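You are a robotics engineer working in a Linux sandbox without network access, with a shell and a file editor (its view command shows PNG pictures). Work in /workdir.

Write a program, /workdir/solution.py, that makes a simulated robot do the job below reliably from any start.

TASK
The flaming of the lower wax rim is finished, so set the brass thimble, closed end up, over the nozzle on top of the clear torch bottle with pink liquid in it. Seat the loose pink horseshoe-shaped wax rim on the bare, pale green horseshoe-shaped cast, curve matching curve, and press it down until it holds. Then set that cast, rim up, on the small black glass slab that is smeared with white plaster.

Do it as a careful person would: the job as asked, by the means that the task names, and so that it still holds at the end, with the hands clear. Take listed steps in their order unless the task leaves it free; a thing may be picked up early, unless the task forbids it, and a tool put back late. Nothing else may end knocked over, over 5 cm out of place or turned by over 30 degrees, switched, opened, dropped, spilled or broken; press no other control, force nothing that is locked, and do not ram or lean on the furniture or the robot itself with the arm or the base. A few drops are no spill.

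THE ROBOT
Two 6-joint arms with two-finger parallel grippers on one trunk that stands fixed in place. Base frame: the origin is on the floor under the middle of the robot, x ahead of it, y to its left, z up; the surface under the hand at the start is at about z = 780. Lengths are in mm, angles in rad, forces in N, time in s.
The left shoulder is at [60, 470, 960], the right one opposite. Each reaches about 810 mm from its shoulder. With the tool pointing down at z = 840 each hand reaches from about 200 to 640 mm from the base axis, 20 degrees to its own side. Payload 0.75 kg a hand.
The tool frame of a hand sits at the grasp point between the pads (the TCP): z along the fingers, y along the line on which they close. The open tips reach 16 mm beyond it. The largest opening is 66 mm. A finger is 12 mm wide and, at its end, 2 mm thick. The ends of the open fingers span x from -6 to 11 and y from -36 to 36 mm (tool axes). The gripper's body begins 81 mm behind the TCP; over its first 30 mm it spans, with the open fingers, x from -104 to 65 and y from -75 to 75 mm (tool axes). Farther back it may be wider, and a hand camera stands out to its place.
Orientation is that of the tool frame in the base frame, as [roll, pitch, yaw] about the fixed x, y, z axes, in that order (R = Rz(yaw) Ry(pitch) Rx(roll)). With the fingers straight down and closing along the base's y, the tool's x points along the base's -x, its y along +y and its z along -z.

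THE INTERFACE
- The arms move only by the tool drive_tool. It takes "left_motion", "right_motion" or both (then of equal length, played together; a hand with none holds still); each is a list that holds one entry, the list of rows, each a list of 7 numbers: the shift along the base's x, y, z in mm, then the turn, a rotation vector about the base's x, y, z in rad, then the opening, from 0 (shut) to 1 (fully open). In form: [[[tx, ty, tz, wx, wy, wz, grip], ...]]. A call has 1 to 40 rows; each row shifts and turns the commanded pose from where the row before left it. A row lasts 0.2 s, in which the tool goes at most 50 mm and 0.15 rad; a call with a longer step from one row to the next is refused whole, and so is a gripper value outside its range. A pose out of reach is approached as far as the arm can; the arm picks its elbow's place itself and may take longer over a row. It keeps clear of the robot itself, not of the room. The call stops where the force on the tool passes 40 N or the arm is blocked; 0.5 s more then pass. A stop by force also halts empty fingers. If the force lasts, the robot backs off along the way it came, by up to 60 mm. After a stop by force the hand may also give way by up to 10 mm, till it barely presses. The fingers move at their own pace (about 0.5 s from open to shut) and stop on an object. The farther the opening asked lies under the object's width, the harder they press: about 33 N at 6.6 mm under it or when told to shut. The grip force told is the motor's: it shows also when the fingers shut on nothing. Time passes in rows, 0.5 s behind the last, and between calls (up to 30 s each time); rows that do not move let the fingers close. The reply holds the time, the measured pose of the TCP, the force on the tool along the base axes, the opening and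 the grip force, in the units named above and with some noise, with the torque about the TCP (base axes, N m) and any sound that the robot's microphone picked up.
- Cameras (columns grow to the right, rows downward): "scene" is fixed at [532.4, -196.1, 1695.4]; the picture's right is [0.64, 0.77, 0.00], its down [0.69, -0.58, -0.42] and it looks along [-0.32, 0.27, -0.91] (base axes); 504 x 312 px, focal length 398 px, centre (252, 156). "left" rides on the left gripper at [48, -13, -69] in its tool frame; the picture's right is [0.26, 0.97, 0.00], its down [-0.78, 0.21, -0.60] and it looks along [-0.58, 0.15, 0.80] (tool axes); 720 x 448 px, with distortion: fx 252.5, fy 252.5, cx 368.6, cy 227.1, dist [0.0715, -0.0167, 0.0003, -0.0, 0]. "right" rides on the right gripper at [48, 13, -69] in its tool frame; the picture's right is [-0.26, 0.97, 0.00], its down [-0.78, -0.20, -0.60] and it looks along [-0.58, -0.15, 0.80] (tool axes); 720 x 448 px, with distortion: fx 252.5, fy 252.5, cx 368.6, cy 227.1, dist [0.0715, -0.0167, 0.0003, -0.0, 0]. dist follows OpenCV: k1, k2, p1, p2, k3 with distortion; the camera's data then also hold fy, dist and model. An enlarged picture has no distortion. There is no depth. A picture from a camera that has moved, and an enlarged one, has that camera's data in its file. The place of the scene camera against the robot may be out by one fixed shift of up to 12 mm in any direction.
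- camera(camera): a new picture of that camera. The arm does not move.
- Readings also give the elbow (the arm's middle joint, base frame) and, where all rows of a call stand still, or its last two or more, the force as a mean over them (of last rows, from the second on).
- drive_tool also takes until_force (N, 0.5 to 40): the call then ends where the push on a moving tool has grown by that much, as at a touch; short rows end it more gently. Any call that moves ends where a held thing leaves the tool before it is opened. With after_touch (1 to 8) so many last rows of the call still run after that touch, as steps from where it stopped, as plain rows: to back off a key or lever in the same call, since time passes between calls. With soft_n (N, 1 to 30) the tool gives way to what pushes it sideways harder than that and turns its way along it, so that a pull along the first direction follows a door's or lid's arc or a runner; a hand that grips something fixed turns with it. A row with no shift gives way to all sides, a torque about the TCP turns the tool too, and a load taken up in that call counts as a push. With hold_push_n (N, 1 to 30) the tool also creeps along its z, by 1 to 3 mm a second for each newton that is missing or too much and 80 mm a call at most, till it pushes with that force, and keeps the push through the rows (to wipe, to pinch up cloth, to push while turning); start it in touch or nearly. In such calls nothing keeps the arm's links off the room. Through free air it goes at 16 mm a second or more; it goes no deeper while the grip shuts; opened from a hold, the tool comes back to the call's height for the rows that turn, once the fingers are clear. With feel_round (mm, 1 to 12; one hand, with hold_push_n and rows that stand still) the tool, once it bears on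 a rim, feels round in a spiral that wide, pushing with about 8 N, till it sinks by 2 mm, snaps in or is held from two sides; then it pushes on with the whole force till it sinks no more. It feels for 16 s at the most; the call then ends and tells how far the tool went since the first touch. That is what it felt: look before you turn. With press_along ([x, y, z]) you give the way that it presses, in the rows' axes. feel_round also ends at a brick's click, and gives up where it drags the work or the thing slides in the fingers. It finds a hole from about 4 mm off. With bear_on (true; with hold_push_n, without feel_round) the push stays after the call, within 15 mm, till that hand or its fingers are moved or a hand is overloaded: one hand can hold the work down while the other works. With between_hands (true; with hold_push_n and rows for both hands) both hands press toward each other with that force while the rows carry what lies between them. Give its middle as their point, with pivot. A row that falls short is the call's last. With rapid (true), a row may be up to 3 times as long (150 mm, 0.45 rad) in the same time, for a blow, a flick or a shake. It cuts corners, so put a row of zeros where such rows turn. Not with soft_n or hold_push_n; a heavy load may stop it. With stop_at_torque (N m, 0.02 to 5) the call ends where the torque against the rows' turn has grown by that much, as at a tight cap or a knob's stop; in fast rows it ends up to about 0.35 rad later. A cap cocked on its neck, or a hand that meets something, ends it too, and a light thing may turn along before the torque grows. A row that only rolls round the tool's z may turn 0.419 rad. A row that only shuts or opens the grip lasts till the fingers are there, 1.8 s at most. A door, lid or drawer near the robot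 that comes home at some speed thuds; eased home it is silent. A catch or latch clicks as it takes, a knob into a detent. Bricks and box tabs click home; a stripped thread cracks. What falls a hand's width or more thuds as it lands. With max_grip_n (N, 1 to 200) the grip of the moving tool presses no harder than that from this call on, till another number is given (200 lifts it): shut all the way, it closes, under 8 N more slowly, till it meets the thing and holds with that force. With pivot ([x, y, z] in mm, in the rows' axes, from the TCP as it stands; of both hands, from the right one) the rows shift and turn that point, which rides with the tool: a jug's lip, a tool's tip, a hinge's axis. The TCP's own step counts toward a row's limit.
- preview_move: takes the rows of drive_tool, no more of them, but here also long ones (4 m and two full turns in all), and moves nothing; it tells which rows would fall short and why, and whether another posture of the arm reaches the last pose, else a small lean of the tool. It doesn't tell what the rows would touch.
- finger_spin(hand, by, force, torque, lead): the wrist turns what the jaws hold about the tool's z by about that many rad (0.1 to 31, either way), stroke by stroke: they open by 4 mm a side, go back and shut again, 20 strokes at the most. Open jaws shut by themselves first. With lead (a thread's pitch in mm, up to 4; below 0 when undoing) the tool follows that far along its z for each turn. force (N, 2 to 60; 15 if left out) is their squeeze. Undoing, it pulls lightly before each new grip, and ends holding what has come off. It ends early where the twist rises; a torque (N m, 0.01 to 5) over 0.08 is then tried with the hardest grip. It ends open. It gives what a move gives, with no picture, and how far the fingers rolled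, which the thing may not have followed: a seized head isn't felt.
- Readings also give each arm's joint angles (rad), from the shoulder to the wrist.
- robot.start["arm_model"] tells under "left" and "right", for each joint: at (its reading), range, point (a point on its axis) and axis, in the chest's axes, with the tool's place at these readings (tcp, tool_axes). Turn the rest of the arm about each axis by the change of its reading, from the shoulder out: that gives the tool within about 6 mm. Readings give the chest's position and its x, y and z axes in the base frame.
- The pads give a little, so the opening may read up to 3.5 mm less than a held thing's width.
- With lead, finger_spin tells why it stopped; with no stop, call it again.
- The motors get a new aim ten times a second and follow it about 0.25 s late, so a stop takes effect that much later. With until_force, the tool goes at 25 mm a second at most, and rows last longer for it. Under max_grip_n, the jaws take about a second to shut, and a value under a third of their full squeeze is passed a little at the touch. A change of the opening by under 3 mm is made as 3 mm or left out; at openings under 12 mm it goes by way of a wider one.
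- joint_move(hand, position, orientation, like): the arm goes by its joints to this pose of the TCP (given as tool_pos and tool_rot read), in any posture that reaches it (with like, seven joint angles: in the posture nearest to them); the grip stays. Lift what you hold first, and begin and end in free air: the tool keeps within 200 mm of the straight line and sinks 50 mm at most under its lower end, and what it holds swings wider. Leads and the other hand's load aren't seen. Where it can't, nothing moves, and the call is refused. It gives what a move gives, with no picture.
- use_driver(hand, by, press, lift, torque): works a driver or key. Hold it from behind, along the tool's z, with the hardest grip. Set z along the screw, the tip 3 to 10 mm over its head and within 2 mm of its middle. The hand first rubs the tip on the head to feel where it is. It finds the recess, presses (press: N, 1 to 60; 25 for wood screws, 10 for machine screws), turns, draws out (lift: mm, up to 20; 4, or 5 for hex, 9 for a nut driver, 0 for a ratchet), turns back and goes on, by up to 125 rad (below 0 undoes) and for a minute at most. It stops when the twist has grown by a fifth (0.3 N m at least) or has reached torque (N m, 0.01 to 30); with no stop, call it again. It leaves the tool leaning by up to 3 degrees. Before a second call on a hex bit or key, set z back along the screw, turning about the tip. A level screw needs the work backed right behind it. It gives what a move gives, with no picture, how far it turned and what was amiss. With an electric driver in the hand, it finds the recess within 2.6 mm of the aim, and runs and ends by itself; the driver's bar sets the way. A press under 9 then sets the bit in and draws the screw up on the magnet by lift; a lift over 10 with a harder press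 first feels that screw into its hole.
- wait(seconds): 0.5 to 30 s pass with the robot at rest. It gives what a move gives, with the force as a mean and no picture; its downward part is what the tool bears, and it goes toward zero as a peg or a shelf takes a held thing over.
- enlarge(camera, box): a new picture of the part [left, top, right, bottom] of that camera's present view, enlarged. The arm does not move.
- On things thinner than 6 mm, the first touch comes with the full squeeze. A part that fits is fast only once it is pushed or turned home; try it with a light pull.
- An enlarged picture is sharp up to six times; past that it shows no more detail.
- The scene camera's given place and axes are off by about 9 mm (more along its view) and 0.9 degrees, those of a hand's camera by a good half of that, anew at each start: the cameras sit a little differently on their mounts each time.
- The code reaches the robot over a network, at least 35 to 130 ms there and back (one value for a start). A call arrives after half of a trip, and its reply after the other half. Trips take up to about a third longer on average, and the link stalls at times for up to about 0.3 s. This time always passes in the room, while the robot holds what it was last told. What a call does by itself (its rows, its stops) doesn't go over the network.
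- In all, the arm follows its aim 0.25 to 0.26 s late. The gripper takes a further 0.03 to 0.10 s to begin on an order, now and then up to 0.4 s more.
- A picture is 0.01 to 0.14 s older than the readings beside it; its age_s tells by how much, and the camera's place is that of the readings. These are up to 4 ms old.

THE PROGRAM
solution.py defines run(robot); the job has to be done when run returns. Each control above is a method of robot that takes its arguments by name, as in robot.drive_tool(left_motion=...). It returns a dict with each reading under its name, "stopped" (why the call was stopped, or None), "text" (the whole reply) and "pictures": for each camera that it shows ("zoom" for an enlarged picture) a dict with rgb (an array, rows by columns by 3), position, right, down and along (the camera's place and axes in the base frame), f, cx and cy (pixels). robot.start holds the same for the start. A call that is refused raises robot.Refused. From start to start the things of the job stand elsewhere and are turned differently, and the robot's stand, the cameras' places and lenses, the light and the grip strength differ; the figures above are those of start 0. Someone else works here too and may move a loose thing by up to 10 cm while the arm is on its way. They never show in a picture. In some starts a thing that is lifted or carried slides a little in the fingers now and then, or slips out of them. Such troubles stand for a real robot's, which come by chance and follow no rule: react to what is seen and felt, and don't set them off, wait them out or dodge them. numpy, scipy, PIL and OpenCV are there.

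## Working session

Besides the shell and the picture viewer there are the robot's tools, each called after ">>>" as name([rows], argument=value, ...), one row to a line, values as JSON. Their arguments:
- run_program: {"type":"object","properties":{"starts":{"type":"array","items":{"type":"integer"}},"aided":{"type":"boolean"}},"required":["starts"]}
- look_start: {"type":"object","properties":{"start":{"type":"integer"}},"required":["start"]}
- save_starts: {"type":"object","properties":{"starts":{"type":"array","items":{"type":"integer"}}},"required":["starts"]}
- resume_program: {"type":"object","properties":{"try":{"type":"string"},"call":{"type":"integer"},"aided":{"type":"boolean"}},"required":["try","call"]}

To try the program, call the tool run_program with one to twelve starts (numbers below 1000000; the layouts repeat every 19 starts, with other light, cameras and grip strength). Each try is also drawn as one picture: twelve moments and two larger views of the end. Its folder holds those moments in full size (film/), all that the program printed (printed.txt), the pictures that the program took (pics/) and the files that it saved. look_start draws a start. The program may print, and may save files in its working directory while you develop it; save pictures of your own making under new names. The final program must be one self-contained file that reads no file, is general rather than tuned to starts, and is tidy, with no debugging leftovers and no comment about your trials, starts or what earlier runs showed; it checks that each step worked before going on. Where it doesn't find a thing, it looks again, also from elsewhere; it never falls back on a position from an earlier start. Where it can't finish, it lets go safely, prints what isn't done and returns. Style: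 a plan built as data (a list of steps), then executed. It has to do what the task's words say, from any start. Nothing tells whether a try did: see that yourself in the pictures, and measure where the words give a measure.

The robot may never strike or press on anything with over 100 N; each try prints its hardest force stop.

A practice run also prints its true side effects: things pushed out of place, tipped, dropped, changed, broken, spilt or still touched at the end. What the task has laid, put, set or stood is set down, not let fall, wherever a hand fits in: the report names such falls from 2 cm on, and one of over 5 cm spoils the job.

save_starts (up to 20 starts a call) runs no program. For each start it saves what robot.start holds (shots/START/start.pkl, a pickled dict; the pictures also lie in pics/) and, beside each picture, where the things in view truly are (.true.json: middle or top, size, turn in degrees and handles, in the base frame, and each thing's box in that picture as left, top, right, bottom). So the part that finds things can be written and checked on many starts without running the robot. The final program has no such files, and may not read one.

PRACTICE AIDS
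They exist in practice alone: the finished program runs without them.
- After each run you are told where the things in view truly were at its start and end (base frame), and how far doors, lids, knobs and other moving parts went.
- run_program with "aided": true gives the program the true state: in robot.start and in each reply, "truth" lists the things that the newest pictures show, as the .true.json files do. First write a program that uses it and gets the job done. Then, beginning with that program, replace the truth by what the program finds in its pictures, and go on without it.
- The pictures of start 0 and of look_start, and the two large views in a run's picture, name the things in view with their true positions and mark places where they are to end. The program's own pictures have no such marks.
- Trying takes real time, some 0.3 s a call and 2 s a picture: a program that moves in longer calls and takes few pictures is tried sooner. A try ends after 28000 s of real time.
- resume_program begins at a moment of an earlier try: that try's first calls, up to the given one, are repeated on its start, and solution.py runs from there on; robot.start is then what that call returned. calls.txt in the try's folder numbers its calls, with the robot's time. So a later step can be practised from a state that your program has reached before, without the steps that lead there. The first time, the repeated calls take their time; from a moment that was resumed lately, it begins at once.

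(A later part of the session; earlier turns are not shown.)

```bash
cd /workdir && ls -la . src dev && wc -l src/*.py && cat src/a_head.py src/b_arm.py
```

```text
.:
total 56
drwxr-xr-x  9 agent agent  4096 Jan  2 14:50 .
drwxr-xr-x 22 root  root   4096 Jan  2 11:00 ..
drwxr-xr-x  2 agent agent  4096 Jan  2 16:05 __pycache__
drwxr-xr-x  3 agent agent  4096 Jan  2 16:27 dev
drwxr-xr-x  2 agent agent  4096 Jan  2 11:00 pics
drwxr-xr-x 16 agent agent  4096 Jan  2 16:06 runs
drwxr-xr-x 21 agent agent  4096 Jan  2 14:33 shots
-rw-r--r--  1 agent agent 18998 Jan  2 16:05 solution.py
drwxr-xr-x  2 agent agent  4096 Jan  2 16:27 src
drwxr-xr-x  3 agent agent  4096 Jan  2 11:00 start0

dev:
total 15504
drwxr-xr-x 3 agent agent    4096 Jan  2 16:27 .
drwxr-xr-x 9 agent agent    4096 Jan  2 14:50 ..
-rw-r--r-- 1 agent agent    5307 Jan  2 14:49 _t.py
-rw-r--r-- 1 agent agent     440 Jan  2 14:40 a1.py
-rw-r--r-- 1 agent agent     743 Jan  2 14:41 a2.py
-rw-r--r-- 1 agent agent     609 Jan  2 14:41 a3.py
-rw-r--r-- 1 agent agent     592 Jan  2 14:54 a4.py
-rw-r--r-- 1 agent agent    4680 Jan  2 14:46 ba.py
-rw-r--r-- 1 agent agent    1778 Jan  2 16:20 bundle.pkl
-rw-r--r-- 1 agent agent    7534 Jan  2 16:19 bundle.py
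-rw-r--r-- 1 agent agent    1576 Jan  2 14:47 carve.py
-rw-r--r-- 1 agent agent    1420 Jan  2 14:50 e3.py
-rw-r--r-- 1 agent agent    1101 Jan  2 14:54 e4.py
-rw-r--r-- 1 agent agent    2918 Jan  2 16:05 e5.py
-rw-r--r-- 1 agent agent    3786 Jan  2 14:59 errfit.py
-rw-r--r-- 1 agent agent    2112 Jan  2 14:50 exp2_head.py
-rw-r--r-- 1 agent agent    2229 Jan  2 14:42 exp_head.py
-rw-r--r-- 1 agent agent    3819 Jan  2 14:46 fing.png
-rw-r--r-- 1 agent agent 1969479 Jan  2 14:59 fit_cast.png
-rw-r--r-- 1 agent agent 2076407 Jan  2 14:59 fit_rim.png
-rw-r--r-- 1 agent agent    3290 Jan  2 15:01 fitfinger.py
-rw-r--r-- 1 agent agent    5819 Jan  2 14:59 fitshape.py
-rw-r--r-- 1 agent agent    1326 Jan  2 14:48 grip.py
-rw-r--r-- 1 agent agent    3334 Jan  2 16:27 hook.py
-rw-r--r-- 1 agent agent    1251 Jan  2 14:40 kin.py
-rw-r--r-- 1 agent agent    1103 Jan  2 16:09 lib.py
-rw-r--r-- 1 agent agent 3364743 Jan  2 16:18 m.png
-rw-r--r-- 1 agent agent 2825586 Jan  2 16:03 m2.png
-rw-r--r-- 1 agent agent      95 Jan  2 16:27 mk.sh
-rw-r--r-- 1 agent agent     610 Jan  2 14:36 mont.py
-rw-r--r-- 1 agent agent     671 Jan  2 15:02 plate.py
-rw-r--r-- 1 agent agent    3330 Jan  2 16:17 replay.py
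-rw-r--r-- 1 agent agent   14178 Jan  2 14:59 shapes.pkl
-rw-r--r-- 1 agent agent     380 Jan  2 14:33 sheet.py
-rw-r--r-- 1 agent agent 2968719 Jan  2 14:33 sheet0.png
-rw-r--r-- 1 agent agent 1807265 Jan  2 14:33 sheet1.png
-rw-r--r-- 1 agent agent  643332 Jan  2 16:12 slab.npy
drwxr-xr-x 2 agent agent    4096 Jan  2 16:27 src_v1
-rw-r--r-- 1 agent agent     902 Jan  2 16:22 stiff.py
-rw-r--r-- 1 agent agent     944 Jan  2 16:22 stiff2.py
-rw-r--r-- 1 agent agent     646 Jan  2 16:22 stiff3.py
-rw-r--r-- 1 agent agent    1229 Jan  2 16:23 stiff4.py
-rw-r--r-- 1 agent agent    1598 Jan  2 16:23 stiff5.py
-rw-r--r-- 1 agent agent    1233 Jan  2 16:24 stiff6.py
-rw-r--r-- 1 agent agent    2616 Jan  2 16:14 t_det.py
-rw-r--r-- 1 agent agent     602 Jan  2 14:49 t_kin.py
-rw-r--r-- 1 agent agent     783 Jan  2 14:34 truth.py
-rw-r--r-- 1 agent agent     503 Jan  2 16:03 v1.py
-rw-r--r-- 1 agent agent     474 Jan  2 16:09 v2.py
-rw-r--r-- 1 agent agent     498 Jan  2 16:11 v3.py
-rw-r--r-- 1 agent agent    1773 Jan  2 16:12 v4.py

src:
total 72
drwxr-xr-x 2 agent agent  4096 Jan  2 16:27 .
drwxr-xr-x 9 agent agent  4096 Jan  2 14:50 ..
-rw-r--r-- 1 agent agent  2210 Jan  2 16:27 a_head.py
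-rw-r--r-- 1 agent agent  2825 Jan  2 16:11 b_arm.py
-rw-r--r-- 1 agent agent  5311 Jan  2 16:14 d_vision.py
-rw-r--r-- 1 agent agent 10942 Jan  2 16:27 e_models.py
-rw-r--r-- 1 agent agent  4570 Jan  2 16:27 f_survey.py
-rw-r--r-- 1 agent agent  6513 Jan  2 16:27 g_hand.py
-rw-r--r-- 1 agent agent  8215 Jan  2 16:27 h_bench.py
-rw-r--r-- 1 agent agent  5893 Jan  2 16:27 i_room.py
   87 src/a_head.py
   58 src/b_arm.py
  107 src/d_vision.py
  200 src/e_models.py
  109 src/f_survey.py
  125 src/g_hand.py
  163 src/h_bench.py
   98 src/i_room.py
  947 total
import math
from collections import namedtuple

import cv2
import numpy as np
from scipy.linalg import block_diag
from scipy.spatial.transform import Rotation

UP = np.array([0.0, 0.0, 1.0])
TABLE = 780.0
FULL_OPENING = 66.0
DOWNWARD = np.diag([-1.0, 1.0, -1.0, 1.0])


# ------------------------------------------------------------------ geometry

def turn(vector):
    """Rotation matrix of a rotation vector."""
    return cv2.Rodrigues(np.asarray(vector, float))[0]


def turn_vector(matrix):
    return Rotation.from_matrix(matrix).as_rotvec()


def frame(position=(0, 0, 0), rotation=np.eye(3)):
    pose = np.eye(4)
    pose[:3, :3], pose[:3, 3] = rotation, position
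    return pose


def upright(x, y, z, yaw=0.0):
    return frame((x, y, z), turn(UP * yaw))


def small(vector):
    """Pose of a shift and a rotation vector."""
    return frame(vector[:3], turn(vector[3:]))


def difference(pose):
    """Shift and rotation vector of a pose."""
    return np.r_[pose[:3, 3], turn_vector(pose[:3, :3])]


def inverse(pose):
    return frame(-pose[:3, :3].T @ pose[:3, 3], pose[:3, :3].T)


def apply(pose, points):
    return np.asarray(points, float) @ pose[:3, :3].T + pose[:3, 3]


def twists(pose):
    """How small shifts and turns along a pose's own axes move everything that rides on it."""
    rotation = pose[:3, :3]
    return np.block([[rotation, np.cross(pose[:3, 3], rotation.T).T], [np.zeros((3, 3)), rotation]])


def raised(pose, height):
    return frame(UP * height) @ pose


def yaw_of(pose):
    return math.atan2(pose[1, 0] - pose[0, 1], pose[0, 0] + pose[1, 1])


def tilt_of(pose):
    return math.acos(np.clip(pose[2, 2], -1, 1))


def wrapped(angle):
    return (angle + math.pi) % (2 * math.pi) - math.pi


def unit(vector):
    return vector / np.linalg.norm(vector, axis=-1, keepdims=True)


def angle_about(axis, a, b):
    """The turn about the axis that takes a toward b."""
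    return math.atan2(np.linalg.det([axis, a, b]), a @ b - (a @ axis) * (b @ axis))


def pointing(heading, lean=0.0):
    """Tool rotation whose camera faces the heading, the fingers leaning that way from straight down."""
    return turn(UP * heading) @ turn([0, -lean, 0]) @ DOWNWARD[:3, :3]


# ------------------------------------------------------------------ the arms

class Kinematics:
    """One arm's six joints, the last three of which meet in the wrist."""

    JOINTS = [0, 1, 3, 4, 5, 6]

    def __init__(self, model, chest):
        self.rest = np.array(model["at"])[self.JOINTS]
        self.limits = np.array(model["range"])[self.JOINTS]
        self.points = np.array(model["point"])[self.JOINTS] + chest
        self.axes = unit(np.array(model["axis"])[self.JOINTS])
        rotation = Rotation.from_matrix(np.array(model["tool_axes"]).T).as_matrix()
        self.tool = frame(np.array(model["tcp"]) + chest, rotation)
        self.shoulder, self.elbow, self.wrist = self.points[[1, 2, 4]]
        self.links = np.linalg.norm([self.elbow - self.shoulder, self.wrist - self.elbow], axis=1)

    def chain(self, joints):
        """How each link has moved from its place in the model."""
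        moved = [np.eye(4)]
        for axis, point, angle in zip(self.axes, self.points, joints - self.rest):
            rotation = turn(axis * angle)
            moved.append(moved[-1] @ frame(point - rotation @ point, rotation))
        return moved[1:]

    def forward(self, joints):
        return self.chain(joints)[-1] @ self.tool

    def twists(self, joints):
        """How each joint moves everything that rides on the tool."""
        chain = self.chain(joints)
        axes = np.array([link[:3, :3] @ axis for link, axis in zip(chain, self.axes)])
        points = np.array([apply(link, point) for link, point in zip(chain, self.points)])
        return np.vstack([np.cross(points, axes).T, axes.T])

    def solve(self, pose):
        """Joint angles for a tool pose with the elbow up; None beyond the arm's length."""
        motion = pose @ inverse(self.tool)
        reach, first = apply(motion, self.wrist) - self.shoulder, self.wrist - self.shoulder
        upper, fore = self.links
        bend = [(v @ v - upper ** 2 - fore ** 2) / (2 * upper * fore) for v in (reach, first)]
        if abs(bend[0]) >= 1:
            return None
        a = self.axes
        q = np.zeros(6)
        q[0] = angle_about(a[0], first, reach)
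        q[2] = math.acos(bend[0]) - math.acos(bend[1])
        bent = self.elbow - self.shoulder + turn(a[2] * q[2]) @ (self.wrist - self.elbow)
        q[1] = angle_about(a[1], bent, turn(-a[0] * q[0]) @ reach)
        rest = (turn(a[0] * q[0]) @ turn(a[1] * q[1]) @ turn(a[2] * q[2])).T @ motion[:3, :3]
        along = rest @ a[5]
        offset = angle_about(a[4], a[3], a[5])
        q[4] = math.copysign(math.acos(np.clip(a[3] @ along, -1, 1)), offset) - offset
        q[3] = angle_about(a[3], turn(a[4] * q[4]) @ a[5], along)
        q[5] = angle_about(a[5], a[4], (turn(a[3] * q[3]) @ turn(a[4] * q[4])).T @ rest @ a[4])
        return wrapped(q + self.rest)
```

```bash
cd /workdir && cat src/d_vision.py src/e_models.py
```

```text
# ------------------------------------------------------------------ pictures and outlines

def told_place(data):
    """The pose of a picture's camera as the robot tells it."""
    axes = Rotation.from_matrix(np.column_stack([data["right"], data["down"], data["along"]]))
    return frame(data["position"], axes.as_matrix())


def sample(image, pixels, border=cv2.BORDER_REPLICATE):
    pixels = pixels.astype(np.float32)
    return cv2.remap(image, pixels[..., 0], pixels[..., 1], cv2.INTER_LINEAR, borderMode=border)


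class Picture:
    """A picture, its colours held as logarithms of their ratio to the bench's grey."""

    def __init__(self, data, grey=np.ones(3)):
        rgb = cv2.GaussianBlur(data["rgb"].astype(np.float32), (0, 0), 0.8)
        self.colours = np.moveaxis(np.log((rgb + 8) / grey).astype(np.float32), 2, 0)
        self.size = np.array(rgb.shape[1::-1])
        self.focal = np.array([data["f"], data.get("fy", data["f"])])
        self.centre = np.array([data["cx"], data["cy"]]) - 0.5
        self.bulge = np.array(data.get("dist", (0, 0)))[:2]

    def project(self, points):
        """Pixels of points given in the camera's frame."""
        slopes = points[..., :2] / np.maximum(points[..., 2:], 5.0)
        square = np.minimum((slopes ** 2).sum(-1, keepdims=True), 3.5)
        return slopes * (1 + self.bulge[0] * square + self.bulge[1] * square ** 2) * self.focal + self.centre

    def blank(self):
        return np.zeros(self.size[::-1], np.uint8)

    def shows(self, pixels, hidden):
        """Which of these pixels lie inside the picture and outside a mask."""
        return sample(1 - hidden, pixels[None], cv2.BORDER_CONSTANT)[0] > 0


class Chart:
    """A square grid on the xy plane of a pose, on which a camera's view can be laid out."""

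    def __init__(self, plane, reach, step):
        self.plane, self.step, self.half = plane, step, int(reach / step)

    def blank(self):
        return np.zeros((2 * self.half + 1,) * 2, np.uint8)

    def points(self):
        line = np.arange(-self.half, self.half + 1) * self.step
        return apply(self.plane, np.stack(np.meshgrid(line, line, [0.0]), -1)[:, :, 0])

    def project(self, points):
        """Grid places of points given in the camera's frame."""
        into = inverse(self.plane)
        eye, rays = into[:3, 3], points @ into[:3, :3].T
        return (eye[:2] - rays[:, :2] * eye[2] / np.minimum(rays[:, 2:], -0.25 * abs(eye[2]))) / self.step + self.half


class Solid:
    """A body of convex pieces: the stretches between neighbouring rings of some tubes."""

    def __init__(self, *tubes):
        self.points = np.vstack([tube.reshape(-1, 3) for tube in tubes])
        self.pieces, first = [], 0
        for count, around, _ in (tube.shape for tube in tubes):
            self.pieces += [first + np.arange(k * around, (k + 2) * around) for k in range(count - 1)]
            first += count * around

    def cover(self, picture, pose, mask):
        """Marks what it covers in a mask and gives each piece's hull; the pose is in the camera's frame."""
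        pixels = np.clip(picture.project(apply(pose, self.points)), -9000, 9000).astype(np.float32)
        hulls = [piece[cv2.convexHull(pixels[piece], returnPoints=False)[:, 0]] for piece in self.pieces]
        for hull in hulls:
            cv2.fillConvexPoly(mask, np.round(pixels[hull] * 8).astype(np.int32), 1, shift=3)
        return hulls

    def outline(self, picture, pose, hidden):
        """Points on its visible outline, their outward normals in the picture and the length each stands for.

        What it covers is added to the mask of hidden pixels.
        """
        edges = np.vstack([np.column_stack([hull, np.roll(hull, -1)]) for hull in self.cover(picture, pose, hidden)])
        ends = picture.project(apply(pose, self.points))[edges]
        way = ends[:, 1] - ends[:, 0]
        lengths = np.linalg.norm(way, axis=1) * max(pose[2, 3], 20.0) / picture.focal[0]
        counts = np.clip(np.ceil(lengths / 1.5), 1, 60).astype(int)
        edge = np.repeat(np.arange(len(edges)), counts)
        share = ((np.arange(len(edge)) - (counts.cumsum() - counts)[edge] + 0.5) / counts[edge])[:, None]
        points = self.points[edges[edge, 0]] * (1 - share) + self.points[edges[edge, 1]] * share
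        normals = unit(way[edge, ::-1] * [1, -1] + 1e-9)
        pixels = picture.project(apply(pose, points))
        seen = picture.shows(pixels + 2.5 * normals, hidden) & ((pixels > 3) & (pixels < picture.size - 4)).all(1)
        self.last = (edges[edge][seen], share[seen])
        return points[seen], normals[seen], (lengths / counts)[edge][seen]


def find_edges(tone, pixels, normals, reach):
    """How far along each normal the tone falls most steeply, and by how much it falls there."""
    steps = np.arange(-reach - 3, reach + 4)
    profile = sample(tone, pixels[:, None] + normals[:, None] * steps[:, None])
    fall = profile[:, :-4] + profile[:, 1:-3] - profile[:, 3:-1] - profile[:, 4:]
    best = 1 + (fall * (1 - 0.4 * (steps[2:-2] / reach) ** 2))[:, 1:-1].argmax(1)
    before, peak, after = (fall[np.arange(len(fall)), best + k] for k in (-1, 0, 1))
    bend = np.minimum(before - 2 * peak + after, -1e-9)
    return steps[2:-2][best] + np.clip(0.5 * (before - after) / bend, -1, 1), peak / 2


# ------------------------------------------------------------------ what the things look like

def lathe(profile, sides=32):
    """Rings of a turned shape from its (radius, height) pairs."""
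    angles = np.linspace(0, 2 * math.pi, sides, endpoint=False)
    return np.array([np.column_stack([r * np.cos(angles), r * np.sin(angles), np.full(sides, z)]) for r, z in profile])


def horseshoe(curve, stations, section, widths=1.0, heights=1.0):
    """Rings of a section (outward, up) swept along an arch that opens toward y."""
    s, section = np.asarray(stations), np.asarray(section, float)
    x1, x3, y0, y2, y4 = curve
    middle = np.column_stack([x1 * s + x3 * s ** 3, y0 + y2 * s ** 2 + y4 * s ** 4, 0 * s])
    outward = unit(np.column_stack([2 * y2 * s + 4 * y4 * s ** 3, -x1 - 3 * x3 * s ** 2, 0 * s]))
    return middle[:, None] + outward[:, None] * (widths * section[:, 0])[..., None] + UP * (heights * section[:, 1])[..., None]


def stroke(x0, y0, x1, y1, radius):
    """Rings of a smear on the slab."""
    return lathe([(radius, 5.0)] * 2, 8) + np.array([[(x0, y0, 0)], [(x1, y1, 0)]])


def fingers(width):
    """The two fingers at an opening, pointing down, the camera toward -x."""
    tip = np.array([(1.7, -0.2, -16.4), (-8.6, -0.1, -16.4), (-8.0, 1.4, -16.4), (4.5, 1.6, -16.4)])
    higher = np.array([(12.0, 2.5, 14.0), (-17.0, 3.7, 14.0), (-14.4, 13.5, 14.0), (19.7, 15.2, 14.0)])
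    finger = tip + np.linspace(0, 2, 7)[:, None, None] * (higher - tip) + [0, width / 2, 0]
    return Model([Part(Solid(finger, finger * [1, -1, 1]), black)], -10.0, 0.4, None)


def brass(red, green, blue):
    return 0.9 * (red + green) - 1.8 * blue


def cream(red, green, blue):
    return 1.5 * (red + green) - 2.6 * blue


def pink(red, green, blue):
    return 1.9 * red - 1.5 * green


def mint(red, green, blue):
    return 3.0 * green - 2.2 * red


def blush(red, green, blue):
    return 3.0 * red - 1.6 * green


def white(red, green, blue):
    return 1.5 * np.minimum(red, blue)


def black(red, green, blue):
    return 0.2 - 0.5 * (red + green)


# A part's tone is about 1 on it and 0 on the bench. Parts are listed from the top down.
# The level is the height at which a thing is matched, the slack how far its outline may be off the model,
# and the turn step the angle between the headings tried (none for a round thing).
Part = namedtuple("Part", "solid tone")
Model = namedtuple("Model", "parts level slack turn_step")

THIMBLE = Model([Part(Solid(lathe([(14.45, 0), (14.45, 33.2), (13.7, 34)])), brass)], 22.0, 0.3, None)

TORCH = Model([Part(Solid(lathe([(8.2, 132), (7.9, 135.4), (4.3, 137), (4.3, 148), (3.2, 151), (2.2, 152.7)])), black),
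               Part(Solid(lathe([(16.7, 116), (16.05, 130), (15, 131.8)])), cream),
               Part(Solid(lathe([(24, 0), (26.7, 4.4), (27.1, 35), (27.2, 65), (27, 89), (23.3, 104), (15, 112)])), blush)],
              115.0, 0.4, None)

RIM_CURVE = (31.31, -7.61, -17.05, 49.56, -7.08)
RIM_STATIONS = np.linspace(-1, 1, 21)
RIM_WAX = [(9.55, 1.2), (5.0, 14.2), (5.2, 18.4), (3.8, 20.6), (-3.8, 20.9), (-6.0, 19.2), (-6.85, 14.3), (-6.2, 5.0)]
RIM_SADDLE = [(9.55, 1.0), (6.05, 5.4), (3.0, 6.9), (-2.5, 6.95), (-6.9, 5.85), (-10.2, 0.0)]
RIM = Model([Part(Solid(horseshoe(RIM_CURVE, 0.94 * RIM_STATIONS, RIM_WAX),
                        horseshoe(RIM_CURVE, RIM_STATIONS, RIM_SADDLE, 1.0, 1 + 0.48 * RIM_STATIONS[:, None] ** 2)), pink)],
            12.0, 0.3, 12)

CAST_CURVE = (29.01, -5.16, -20.19, 34.97, 9.06)
CAST_BASE = np.array([(8.3, -0.3), (11.1, 4.5), (12.9, 9.0), (11.9, 11.2), (5.15, 14.8),
                      (-5.2, 14.7), (-11.2, 12.0), (-12.5, 9.0), (-10.9, 4.0), (-8.4, 0.0)])
CAST_RIDGE = [(6.1, 15.0), (6.5, 16.8), (1.8, 20.7), (-1.9, 21.0), (-5.0, 18.8), (-6.0, 15.0)]
CAST_WIDTHS = np.where(CAST_BASE[:, :1] > 0,
                       [52, 94, 101, 101, 107, 97, 98, 94, 98, 94, 103, 108, 110, 99, 97, 96, 103, 106, 100, 98, 98, 102, 98, 85, 45],
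                       [54, 88, 94, 99, 96, 98, 100, 105, 109, 106, 100, 101, 100, 100, 100, 105, 108, 103, 103, 93, 93, 95, 100, 89, 52]).T / 100
CAST = Model([Part(Solid(horseshoe(CAST_CURVE, np.r_[-1.1, -1.03, RIM_STATIONS, 1.03, 1.1], CAST_BASE, CAST_WIDTHS,
                                   np.r_[0.71, np.ones(23), 0.71][:, None]),
                         horseshoe(CAST_CURVE, 0.95 * RIM_STATIONS, CAST_RIDGE)), mint)], 11.0, 0.35, 12)

SLAB_SIZE = np.array([125.0, 95.0, 5.0])
LUMP_RING = np.array([(-23, -8, 0), (-19, 8, 0), (-7, 14, 0), (12, 13, 0), (24, 1, 0), (10, -12, 0), (-6, -14, 0), (-20, -11, 0)])
LUMP = np.array([LUMP_RING + (34, 25, 5), LUMP_RING + (34, 25, 8), 0.7 * LUMP_RING + (34, 25, 14)])
SMEARS = [(-48, -44, -41, -46, 2.3), (-47, -4, -34, -12, 3), (-46, 1, -33, 3.5, 2.3), (-52.5, 22.5, -48, 24, 2.8),
          (-44, 26, -44, 34.5, 2.2), (-42, 30, -35.5, 30, 2.7), (-32, 16.5, -26, 10.5, 2.8), (-20.5, 42, -16, 43, 4.3),
          (-1, 13, 6, 15, 3.7), (4, -33.5, 1, -29, 2.2), (3, -11, 16, -9, 3.3), (19.5, -19, 28, 2, 4),
          (14.5, -44.5, 22, -45, 3.5), (33, -42, 38, -41, 2.8), (47, -29, 42, -21, 2.7), (42, -21, 44, -15, 2.5),
          (51, -8, 55, -7, 3.2)]
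SLAB = Model([Part(Solid(LUMP), white), Part(Solid(*[stroke(*smear) for smear in SMEARS]), white)], 6.0, 1.0, 5)


def all_points(model):
    return np.vstack([part.solid.points for part in model.parts])


def bulk(model):
    """Points about 7 mm apart all over a model."""
    rings = [part.solid.points[piece].reshape(2, -1, 3) for part in model.parts for piece in part.solid.pieces]
    points = np.vstack([np.linspace(low, high, 6).reshape(-1, 3) for low, high in rings])
    return points[np.unique(np.round(points / 7), axis=0, return_index=True)[1]]


# ------------------------------------------------------------------ finding a model in a picture

def likeness(picture, part):
    return np.clip(part.tone(*picture.colours), -0.3, 1.2)


def patches(picture, hidden, model, plane, allowed, count):
    """The places on a plane where the model's colour stands out most, in the camera's frame."""
    chart = Chart(plane, 480.0, 3.0)
    points = chart.points()
    pixels = picture.project(points)
    seen = sample(1 - hidden, pixels, cv2.BORDER_CONSTANT) * (points[..., 2] > 20)
    colour = sample(likeness(picture, max(model.parts, key=lambda part: np.ptp(part.solid.points[:, 2]))), pixels)
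    near, far = (cv2.GaussianBlur(colour * seen, (0, 0), size) / (cv2.GaussianBlur(seen.astype(np.float32), (0, 0), size) + 0.1)
                 for size in (4.0, 14.0))
    strength = (near - far) * allowed(points)
    peaks = (strength == cv2.dilate(strength, np.ones((17, 17), np.uint8))) & (strength > 0.08)
    return points[peaks][np.argsort(-strength[peaks])[:count]]


def match(picture, hidden, model, trials, reach):
    """Slides trial poses over the picture; gives the best contrast between inside and surround, and its pose."""
    plane = trials[0] @ frame(UP * model.level)
    radius = np.abs(Chart(plane, 0, 1.0).project(np.vstack([apply(trial, all_points(model)) for trial in trials]))).max()
    step = min(radius, 90.0) / 40
    near = Chart(plane, min(radius, 90.0) + 8, step)
    wide = Chart(plane, near.half * step + reach, step)
    pixels = picture.project(wide.points())
    seen = sample(1 - hidden, pixels, cv2.BORDER_CONSTANT).astype(np.float32)
    colours = [sample(likeness(picture, part), pixels) * seen for part in model.parts]

    def mean(colour, region):
        region = (region / max(region.sum(), 1)).astype(np.float32)
        share = cv2.matchTemplate(seen, region, cv2.TM_CCORR)
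        return cv2.matchTemplate(colour, region, cv2.TM_CCORR) / np.maximum(share, 0.02), np.clip(share / 0.5, 0, 1)

    best = (-1.0, trials[0])
    for trial in trials:
        covered, contrast = near.blank(), 0.0
        for part, colour in zip(model.parts, colours):
            above = covered.copy()
            part.solid.cover(near, trial, covered)
            inside = covered - above
            surround = cv2.dilate(inside, np.ones((9, 9), np.uint8)) * (1 - covered)
            (own, share), (other, around) = mean(colour, inside), mean(colour, surround)
            contrast = contrast + (own - other) * np.minimum(share, around) / len(model.parts)
        _, score, _, place = cv2.minMaxLoc(contrast)
        if score > best[0]:
            shift = np.r_[np.array(place) - (wide.half - near.half), 0] * step
            best = (score, frame(plane[:3, :3] @ shift) @ trial)
    return best


# A pose in the camera's frame, the weighted equations (root @ step = pull) that the edges give for a step
# from it, the share of the visible outline that lies on edges, and the length of that outline.
Fit = namedtuple("Fit", "pose root pull agreement length")


def trace(picture, hidden, model, pose, guess, spread, reaches=(5.0, 3.5, 2.0, 1.2, 1.2)):
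    """Draws the model's outline onto the picture's edges, held toward a guess with the given covariance."""
    tones = [part.tone(*picture.colours) for part in model.parts]
    firmness, step = np.linalg.inv(spread), np.zeros(6)
    for reach in reaches:
        pose = pose @ small(step)
        covered, rows = hidden.copy(), [np.zeros((0, 11))]
        for part, tone in zip(model.parts, tones):
            points, normals, lengths = part.solid.outline(picture, pose, covered)
            if len(points):
                seen = apply(pose, points)
                scale = seen[:, 2] / picture.focal[0]
                span = int(np.clip(max(reach, 3 * model.slack) / np.median(scale), 3, 40))
                offsets, falls = find_edges(tone, picture.project(seen), normals, span)
                push = np.column_stack([normals, -(normals * seen[:, :2]).sum(1) / seen[:, 2]]) @ pose[:3, :3]
                rows.append(np.column_stack([push, np.cross(points, push), np.ones(len(points)), offsets * scale,
                                             np.maximum(model.slack, 0.5 * scale), lengths, falls > 0.12]))
        rows = np.vstack(rows)
        slopes, (misses, slack, lengths, sharp) = rows[:, :7], rows[:, 7:].T
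        weights = sharp * lengths / 12 / slack ** 2 / (1 + (misses / np.maximum(1.3 * slack, 0.3 * reach)) ** 2)
        normal, right = slopes.T @ (slopes * weights[:, None]), slopes.T @ (weights * misses)
        # Blur makes an outline a little wider or narrower all round; that amount is solved for and dropped.
        swell = normal[:6, 6] / (normal[6, 6] + (np.mean(slack) if len(rows) else 1.0) ** -2)
        normal, right = normal[:6, :6] - np.outer(swell, normal[6, :6]), right[:6] - swell * right[6]
        step = np.linalg.solve(normal + firmness, right + firmness @ difference(inverse(pose) @ guess))
    root = np.linalg.cholesky(normal + 1e-6 * np.eye(6)).T
    agreement = (sharp * lengths * (np.abs(misses) < 2.5 * slack)).sum() / max(lengths.sum(), 1.0)
    return Fit(pose, root, np.linalg.solve(root.T, right), agreement, lengths.sum())
```

```bash
cd /workdir && cat src/f_survey.py src/g_hand.py
```

```text
# ------------------------------------------------------------------ where things and hands truly are

class Unknown:
    """A pose known only roughly: a first guess, and how far off that may be along and about the given axes."""

    def __init__(self, guess, spread, axes=np.eye(4)):
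        self.guess = self.pose = guess
        self.spread = twists(axes) * spread

    def miss(self):
        return difference(inverse(self.guess) @ self.pose)

    def nudge(self, step):
        self.pose = self.pose @ small(step)

    def after(self, pose):
        pose = pose @ self.pose
        return pose, {self: twists(pose)}


class JointErrors:
    """How far an arm's joints stand from their readings."""

    spread = np.diag([0.015, 0.011, 0.016, 0.04, 0.033, 0.045])

    def __init__(self):
        self.angles = np.zeros(6)

    def miss(self):
        return self.angles

    def nudge(self, step):
        self.angles = self.angles + step


class Posture(namedtuple("Posture", "kinematics errors joints")):
    """An arm at given joint readings."""

    def after(self, _):
        joints = self.joints + self.errors.angles
        return self.kinematics.forward(joints), {self.errors: self.kinematics.twists(joints)}


def follow_chain(chain):
    """The pose at the end of a chain of postures and unknowns, and how each unknown moves it."""
    pose, effects = np.eye(4), {}
    for link in chain:
        pose, effect = link.after(pose)
        effects.update(effect)
    return pose, effects


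def relation(camera, thing):
    """The pose of one chain's end as seen from another's, and how each unknown changes it."""
    (eye, moves_eye), (pose, moves_thing) = follow_chain(camera), follow_chain(thing)
    into = twists(inverse(pose))
    effects = {unknown: into @ (moves_thing.get(unknown, 0) - moves_eye.get(unknown, 0)) for unknown in {**moves_eye, **moves_thing}}
    return inverse(eye) @ pose, effects


class Survey:
    """Finds the unknowns that agree best with all the outlines fitted so far."""

    def __init__(self):
        self.sightings, self.slots, self.covariance = [], {}, np.zeros((0, 0))

    def indices(self, unknowns):
        return np.array([self.slots[unknown] + k for unknown in unknowns for k in range(6)], int)

    def expect(self, camera, thing):
        """The pose in which a camera should see a thing, and its covariance."""
        pose, effects = relation(camera, thing)
        known = [unknown for unknown in effects if unknown in self.slots]
        slopes, at = np.hstack([np.zeros((6, 0))] + [effects[unknown] for unknown in known]), self.indices(known)
        fresh = [effect @ unknown.spread for unknown, effect in effects.items() if unknown not in self.slots]
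        return pose, slopes @ self.covariance[np.ix_(at, at)] @ slopes.T + sum(part @ part.T for part in fresh) + 1e-8 * np.eye(6)

    def surprise(self, camera, thing, fit):
        """How many standard deviations a fit lies from what was expected."""
        pose, spread = self.expect(camera, thing)
        miss = fit.pull - fit.root @ difference(inverse(fit.pose) @ pose)
        return math.sqrt(miss @ np.linalg.solve(np.eye(6) + fit.root @ spread @ fit.root.T, miss))

    def add(self, camera, thing, fit):
        self.sightings.append((camera, thing, fit))
        for unknown in relation(camera, thing)[1]:
            self.slots.setdefault(unknown, 6 * len(self.slots))
        for _ in range(4):
            if self.improve() < 0.3:
                break

    def improve(self):
        """One least-squares step, in which sightings that disagree count for less; gives its size."""
        normal = block_diag(*[np.linalg.inv(unknown.spread @ unknown.spread.T) for unknown in self.slots])
        right = -normal @ np.concatenate([unknown.miss() for unknown in self.slots])
        for number, (camera, thing, fit) in enumerate(self.sightings, 1):
            pose, effects = relation(camera, thing)
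            slopes, at = fit.root @ np.hstack(list(effects.values())), self.indices(effects)
            miss = fit.pull - fit.root @ difference(inverse(fit.pose) @ pose)
            weight = 1.0 if number == len(self.sightings) else 1 / (1 + miss @ miss / 36)
            normal[np.ix_(at, at)] += weight * slopes.T @ slopes
            right[at] += weight * slopes.T @ miss
        self.covariance = np.linalg.inv(normal)
        step = self.covariance @ right
        for unknown, slot in self.slots.items():
            unknown.nudge(step[slot:slot + 6])
        return np.abs(step.reshape(-1, 6) * [1, 1, 1, 50, 50, 50]).max()


# ------------------------------------------------------------------ driving a hand

# How far a pose may be off: mm along, then rad about, its axes.
STANCE = (0.5, 0.5, 0.4, 0.003, 0.003, 0.002)
MOUNT = (2.8, 3.3, 6.2, 0.006, 0.006, 0.007)
SCENE_MOUNT = (6.0, 6.0, 11.0, 0.011, 0.011, 0.013)
FINGER_FIT = (0.3, 0.3, 0.3, 0.004, 0.004, 0.004)
RESTING = (100.0, 100.0, 0.3, 0.004, 0.004, 1.0)
GRIPPED = (3.0, 0.8, 3.0, 0.03, 0.15, 0.05)
SET_DOWN = (4.0, 4.0, 3.0, 0.08, 0.08, 0.1)
JOINED = (0.7, 0.7, 0.7, 0.015, 0.015, 0.02)


class Trouble(Exception):
    """Something went otherwise than planned."""


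class Hand:
    """One arm: where it truly is, and how to drive it through the dead band that friction gives each joint."""

    DEAD_BAND = np.array([0.003, 0.017, 0.010, 0.002, 0.005, 0.003])
    SAG = np.array([0.003, -0.004, 0.0, -0.004, -0.016, 0.002])
    STIFFNESS = np.array([150.0, 170.0, 170.0, 50.0, 50.0, 50.0]) * 1000
    MAX_SHIFT, MAX_TURN, MAX_ROWS = 45.0, 0.14, 40

    def __init__(self, robot, side):
        self.robot, self.side = robot, side
        self.kinematics = Kinematics(robot.start["arm_model"][side], np.array(robot.start["chest position"]))
        self.read(robot.start)
        self.aim, self.bias, self.sense = self.told.copy(), np.zeros(6), np.zeros(6)
        if tilt_of(self.told @ DOWNWARD) < 0.03:
            self.aim[:3, :3], self.bias = pointing(yaw_of(self.told @ DOWNWARD)), -self.SAG
        self.band, self.grip = self.DEAD_BAND.copy(), 1.0
        self.errors, self.stance, self.stance_joints = JointErrors(), Unknown(np.eye(4), STANCE), self.joints

    def read(self, reply):
        self.reply = reply
        rotation = Rotation.from_euler("xyz", reply[self.side + "_tool_rot"]).as_matrix()
        self.told = frame(reply[self.side + "_tool_pos"], rotation)
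        self.width = reply[self.side + "_grip_width"]
        coarse = np.array(reply[self.side + "_joint angles"])[Kinematics.JOINTS]
        fine = self.kinematics.solve(self.told)
        self.joints = fine if fine is not None and np.abs(fine - coarse).max() < 0.006 else coarse

    def chain(self):
        return [Posture(self.kinematics, self.errors, self.joints), self.stance]

    @property
    def pose(self):
        return follow_chain(self.chain())[0]

    def pose_at(self, joints):
        return self.kinematics.forward(joints + self.errors.angles) @ self.stance.pose

    def joints_for(self, pose):
        joints = self.kinematics.solve(pose @ inverse(self.stance.pose))
        return None if joints is None else joints - self.errors.angles

    def new_stance(self):
        """Allows for a small error of its own in each posture from which a picture is taken."""
        if np.abs(self.joints - self.stance_joints).max() > 0.001:
            self.stance, self.stance_joints = Unknown(np.eye(4), STANCE), self.joints

    def send(self, commands, **options):
        """Plays commanded joint angles, one set to a row; tells whether the arm went through them all."""
        rows, last = [], self.aim
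        for aim in map(self.kinematics.forward, commands):
            shift, spin = aim[:3, 3] - last[:3, 3], turn_vector(aim[:3, :3] @ last[:3, :3].T)
            count = int(max(np.linalg.norm(shift) / self.MAX_SHIFT, np.linalg.norm(spin) / self.MAX_TURN)) + 1
            rows += [[float(v) for v in np.r_[shift / count, spin / count, self.grip]]] * count
            last = aim
        for first in range(0, len(rows), self.MAX_ROWS):
            self.read(self.robot.drive_tool(**{self.side + "_motion": [rows[first:first + self.MAX_ROWS]]}, **options))
            if self.reply["stopped"] or "out of reach" in self.reply["text"]:
                LOG("STOP", self.reply["text"][:300])
                self.aim, self.bias, self.sense = self.told, np.zeros(6), np.zeros(6)
                return False
        self.aim = last
        return True

    def follow(self, path, touching=False):
        """Takes the joints through a path, and learns from where they end unless the hand may touch something."""
        start, before, commands = self.joints, self.sense, []
        for last, joints in zip([start] + path, path):
            self.sense = np.where(np.abs(joints - last) > 0.0008, np.sign(joints - last), self.sense)
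            commands.append(joints - self.bias + self.sense * self.band)
        if not self.send(commands):
            raise Trouble(f"the {self.side} arm was stopped")
        miss = self.joints - path[-1]
        LOG("follow", self.side, len(path), (self.joints - start) * 1000, self.sense * before, miss * 1000, (self.told - self.kinematics.forward(path[-1]))[:3, 3])
        if not touching:
            self.bias = self.bias + miss

    def line(self, goal, stride):
        """Joint angles along the straight way to a pose."""
        start = self.pose
        shift, spin = goal[:3, 3] - start[:3, 3], turn_vector(goal[:3, :3] @ start[:3, :3].T)
        count = int(max(np.linalg.norm(shift) / stride, np.linalg.norm(spin) / 0.1)) + 1
        path = [self.joints_for(frame(start[:3, 3] + shift * share, turn(spin * share) @ start[:3, :3]))
                for share in np.arange(1, count + 1) / count]
        if any(joints is None for joints in path):
            raise Trouble(f"the {self.side} arm cannot reach that far")
        return path

    def glide(self, goal, stride=10.0, touching=False):
        self.follow(self.line(goal, stride), touching)

    def swing(self, start, goal, stride=30.0):
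        """Joint angles between two postures, easing in and out."""
        length = np.linalg.norm(self.kinematics.forward(goal)[:3, 3] - self.kinematics.forward(start)[:3, 3])
        count = int(1.4 * max(length / stride, np.abs(goal - start).max() / 0.13)) + 2
        return [start + (goal - start) * (1 - math.cos(math.pi * k / count)) / 2 for k in range(1, count + 1)]

    def push(self, joints, point, forces):
        """Bears straight down on a point with each of the forces in turn, from the given posture."""
        leverage = self.kinematics.twists(joints).T @ np.r_[-UP, np.cross(point, -UP)] / self.STIFFNESS
        self.sense = np.zeros(6)
        return self.send([joints - self.bias + force * leverage + self.band * np.tanh(2 * force * leverage / self.band) for force in forces])

    def set_grip(self, opening, force):
        """Moves the fingers while the arm rests."""
        self.grip, self.sense = opening / FULL_OPENING, np.zeros(6)
        self.send([self.joints - self.bias] * 5, max_grip_n=force)
```

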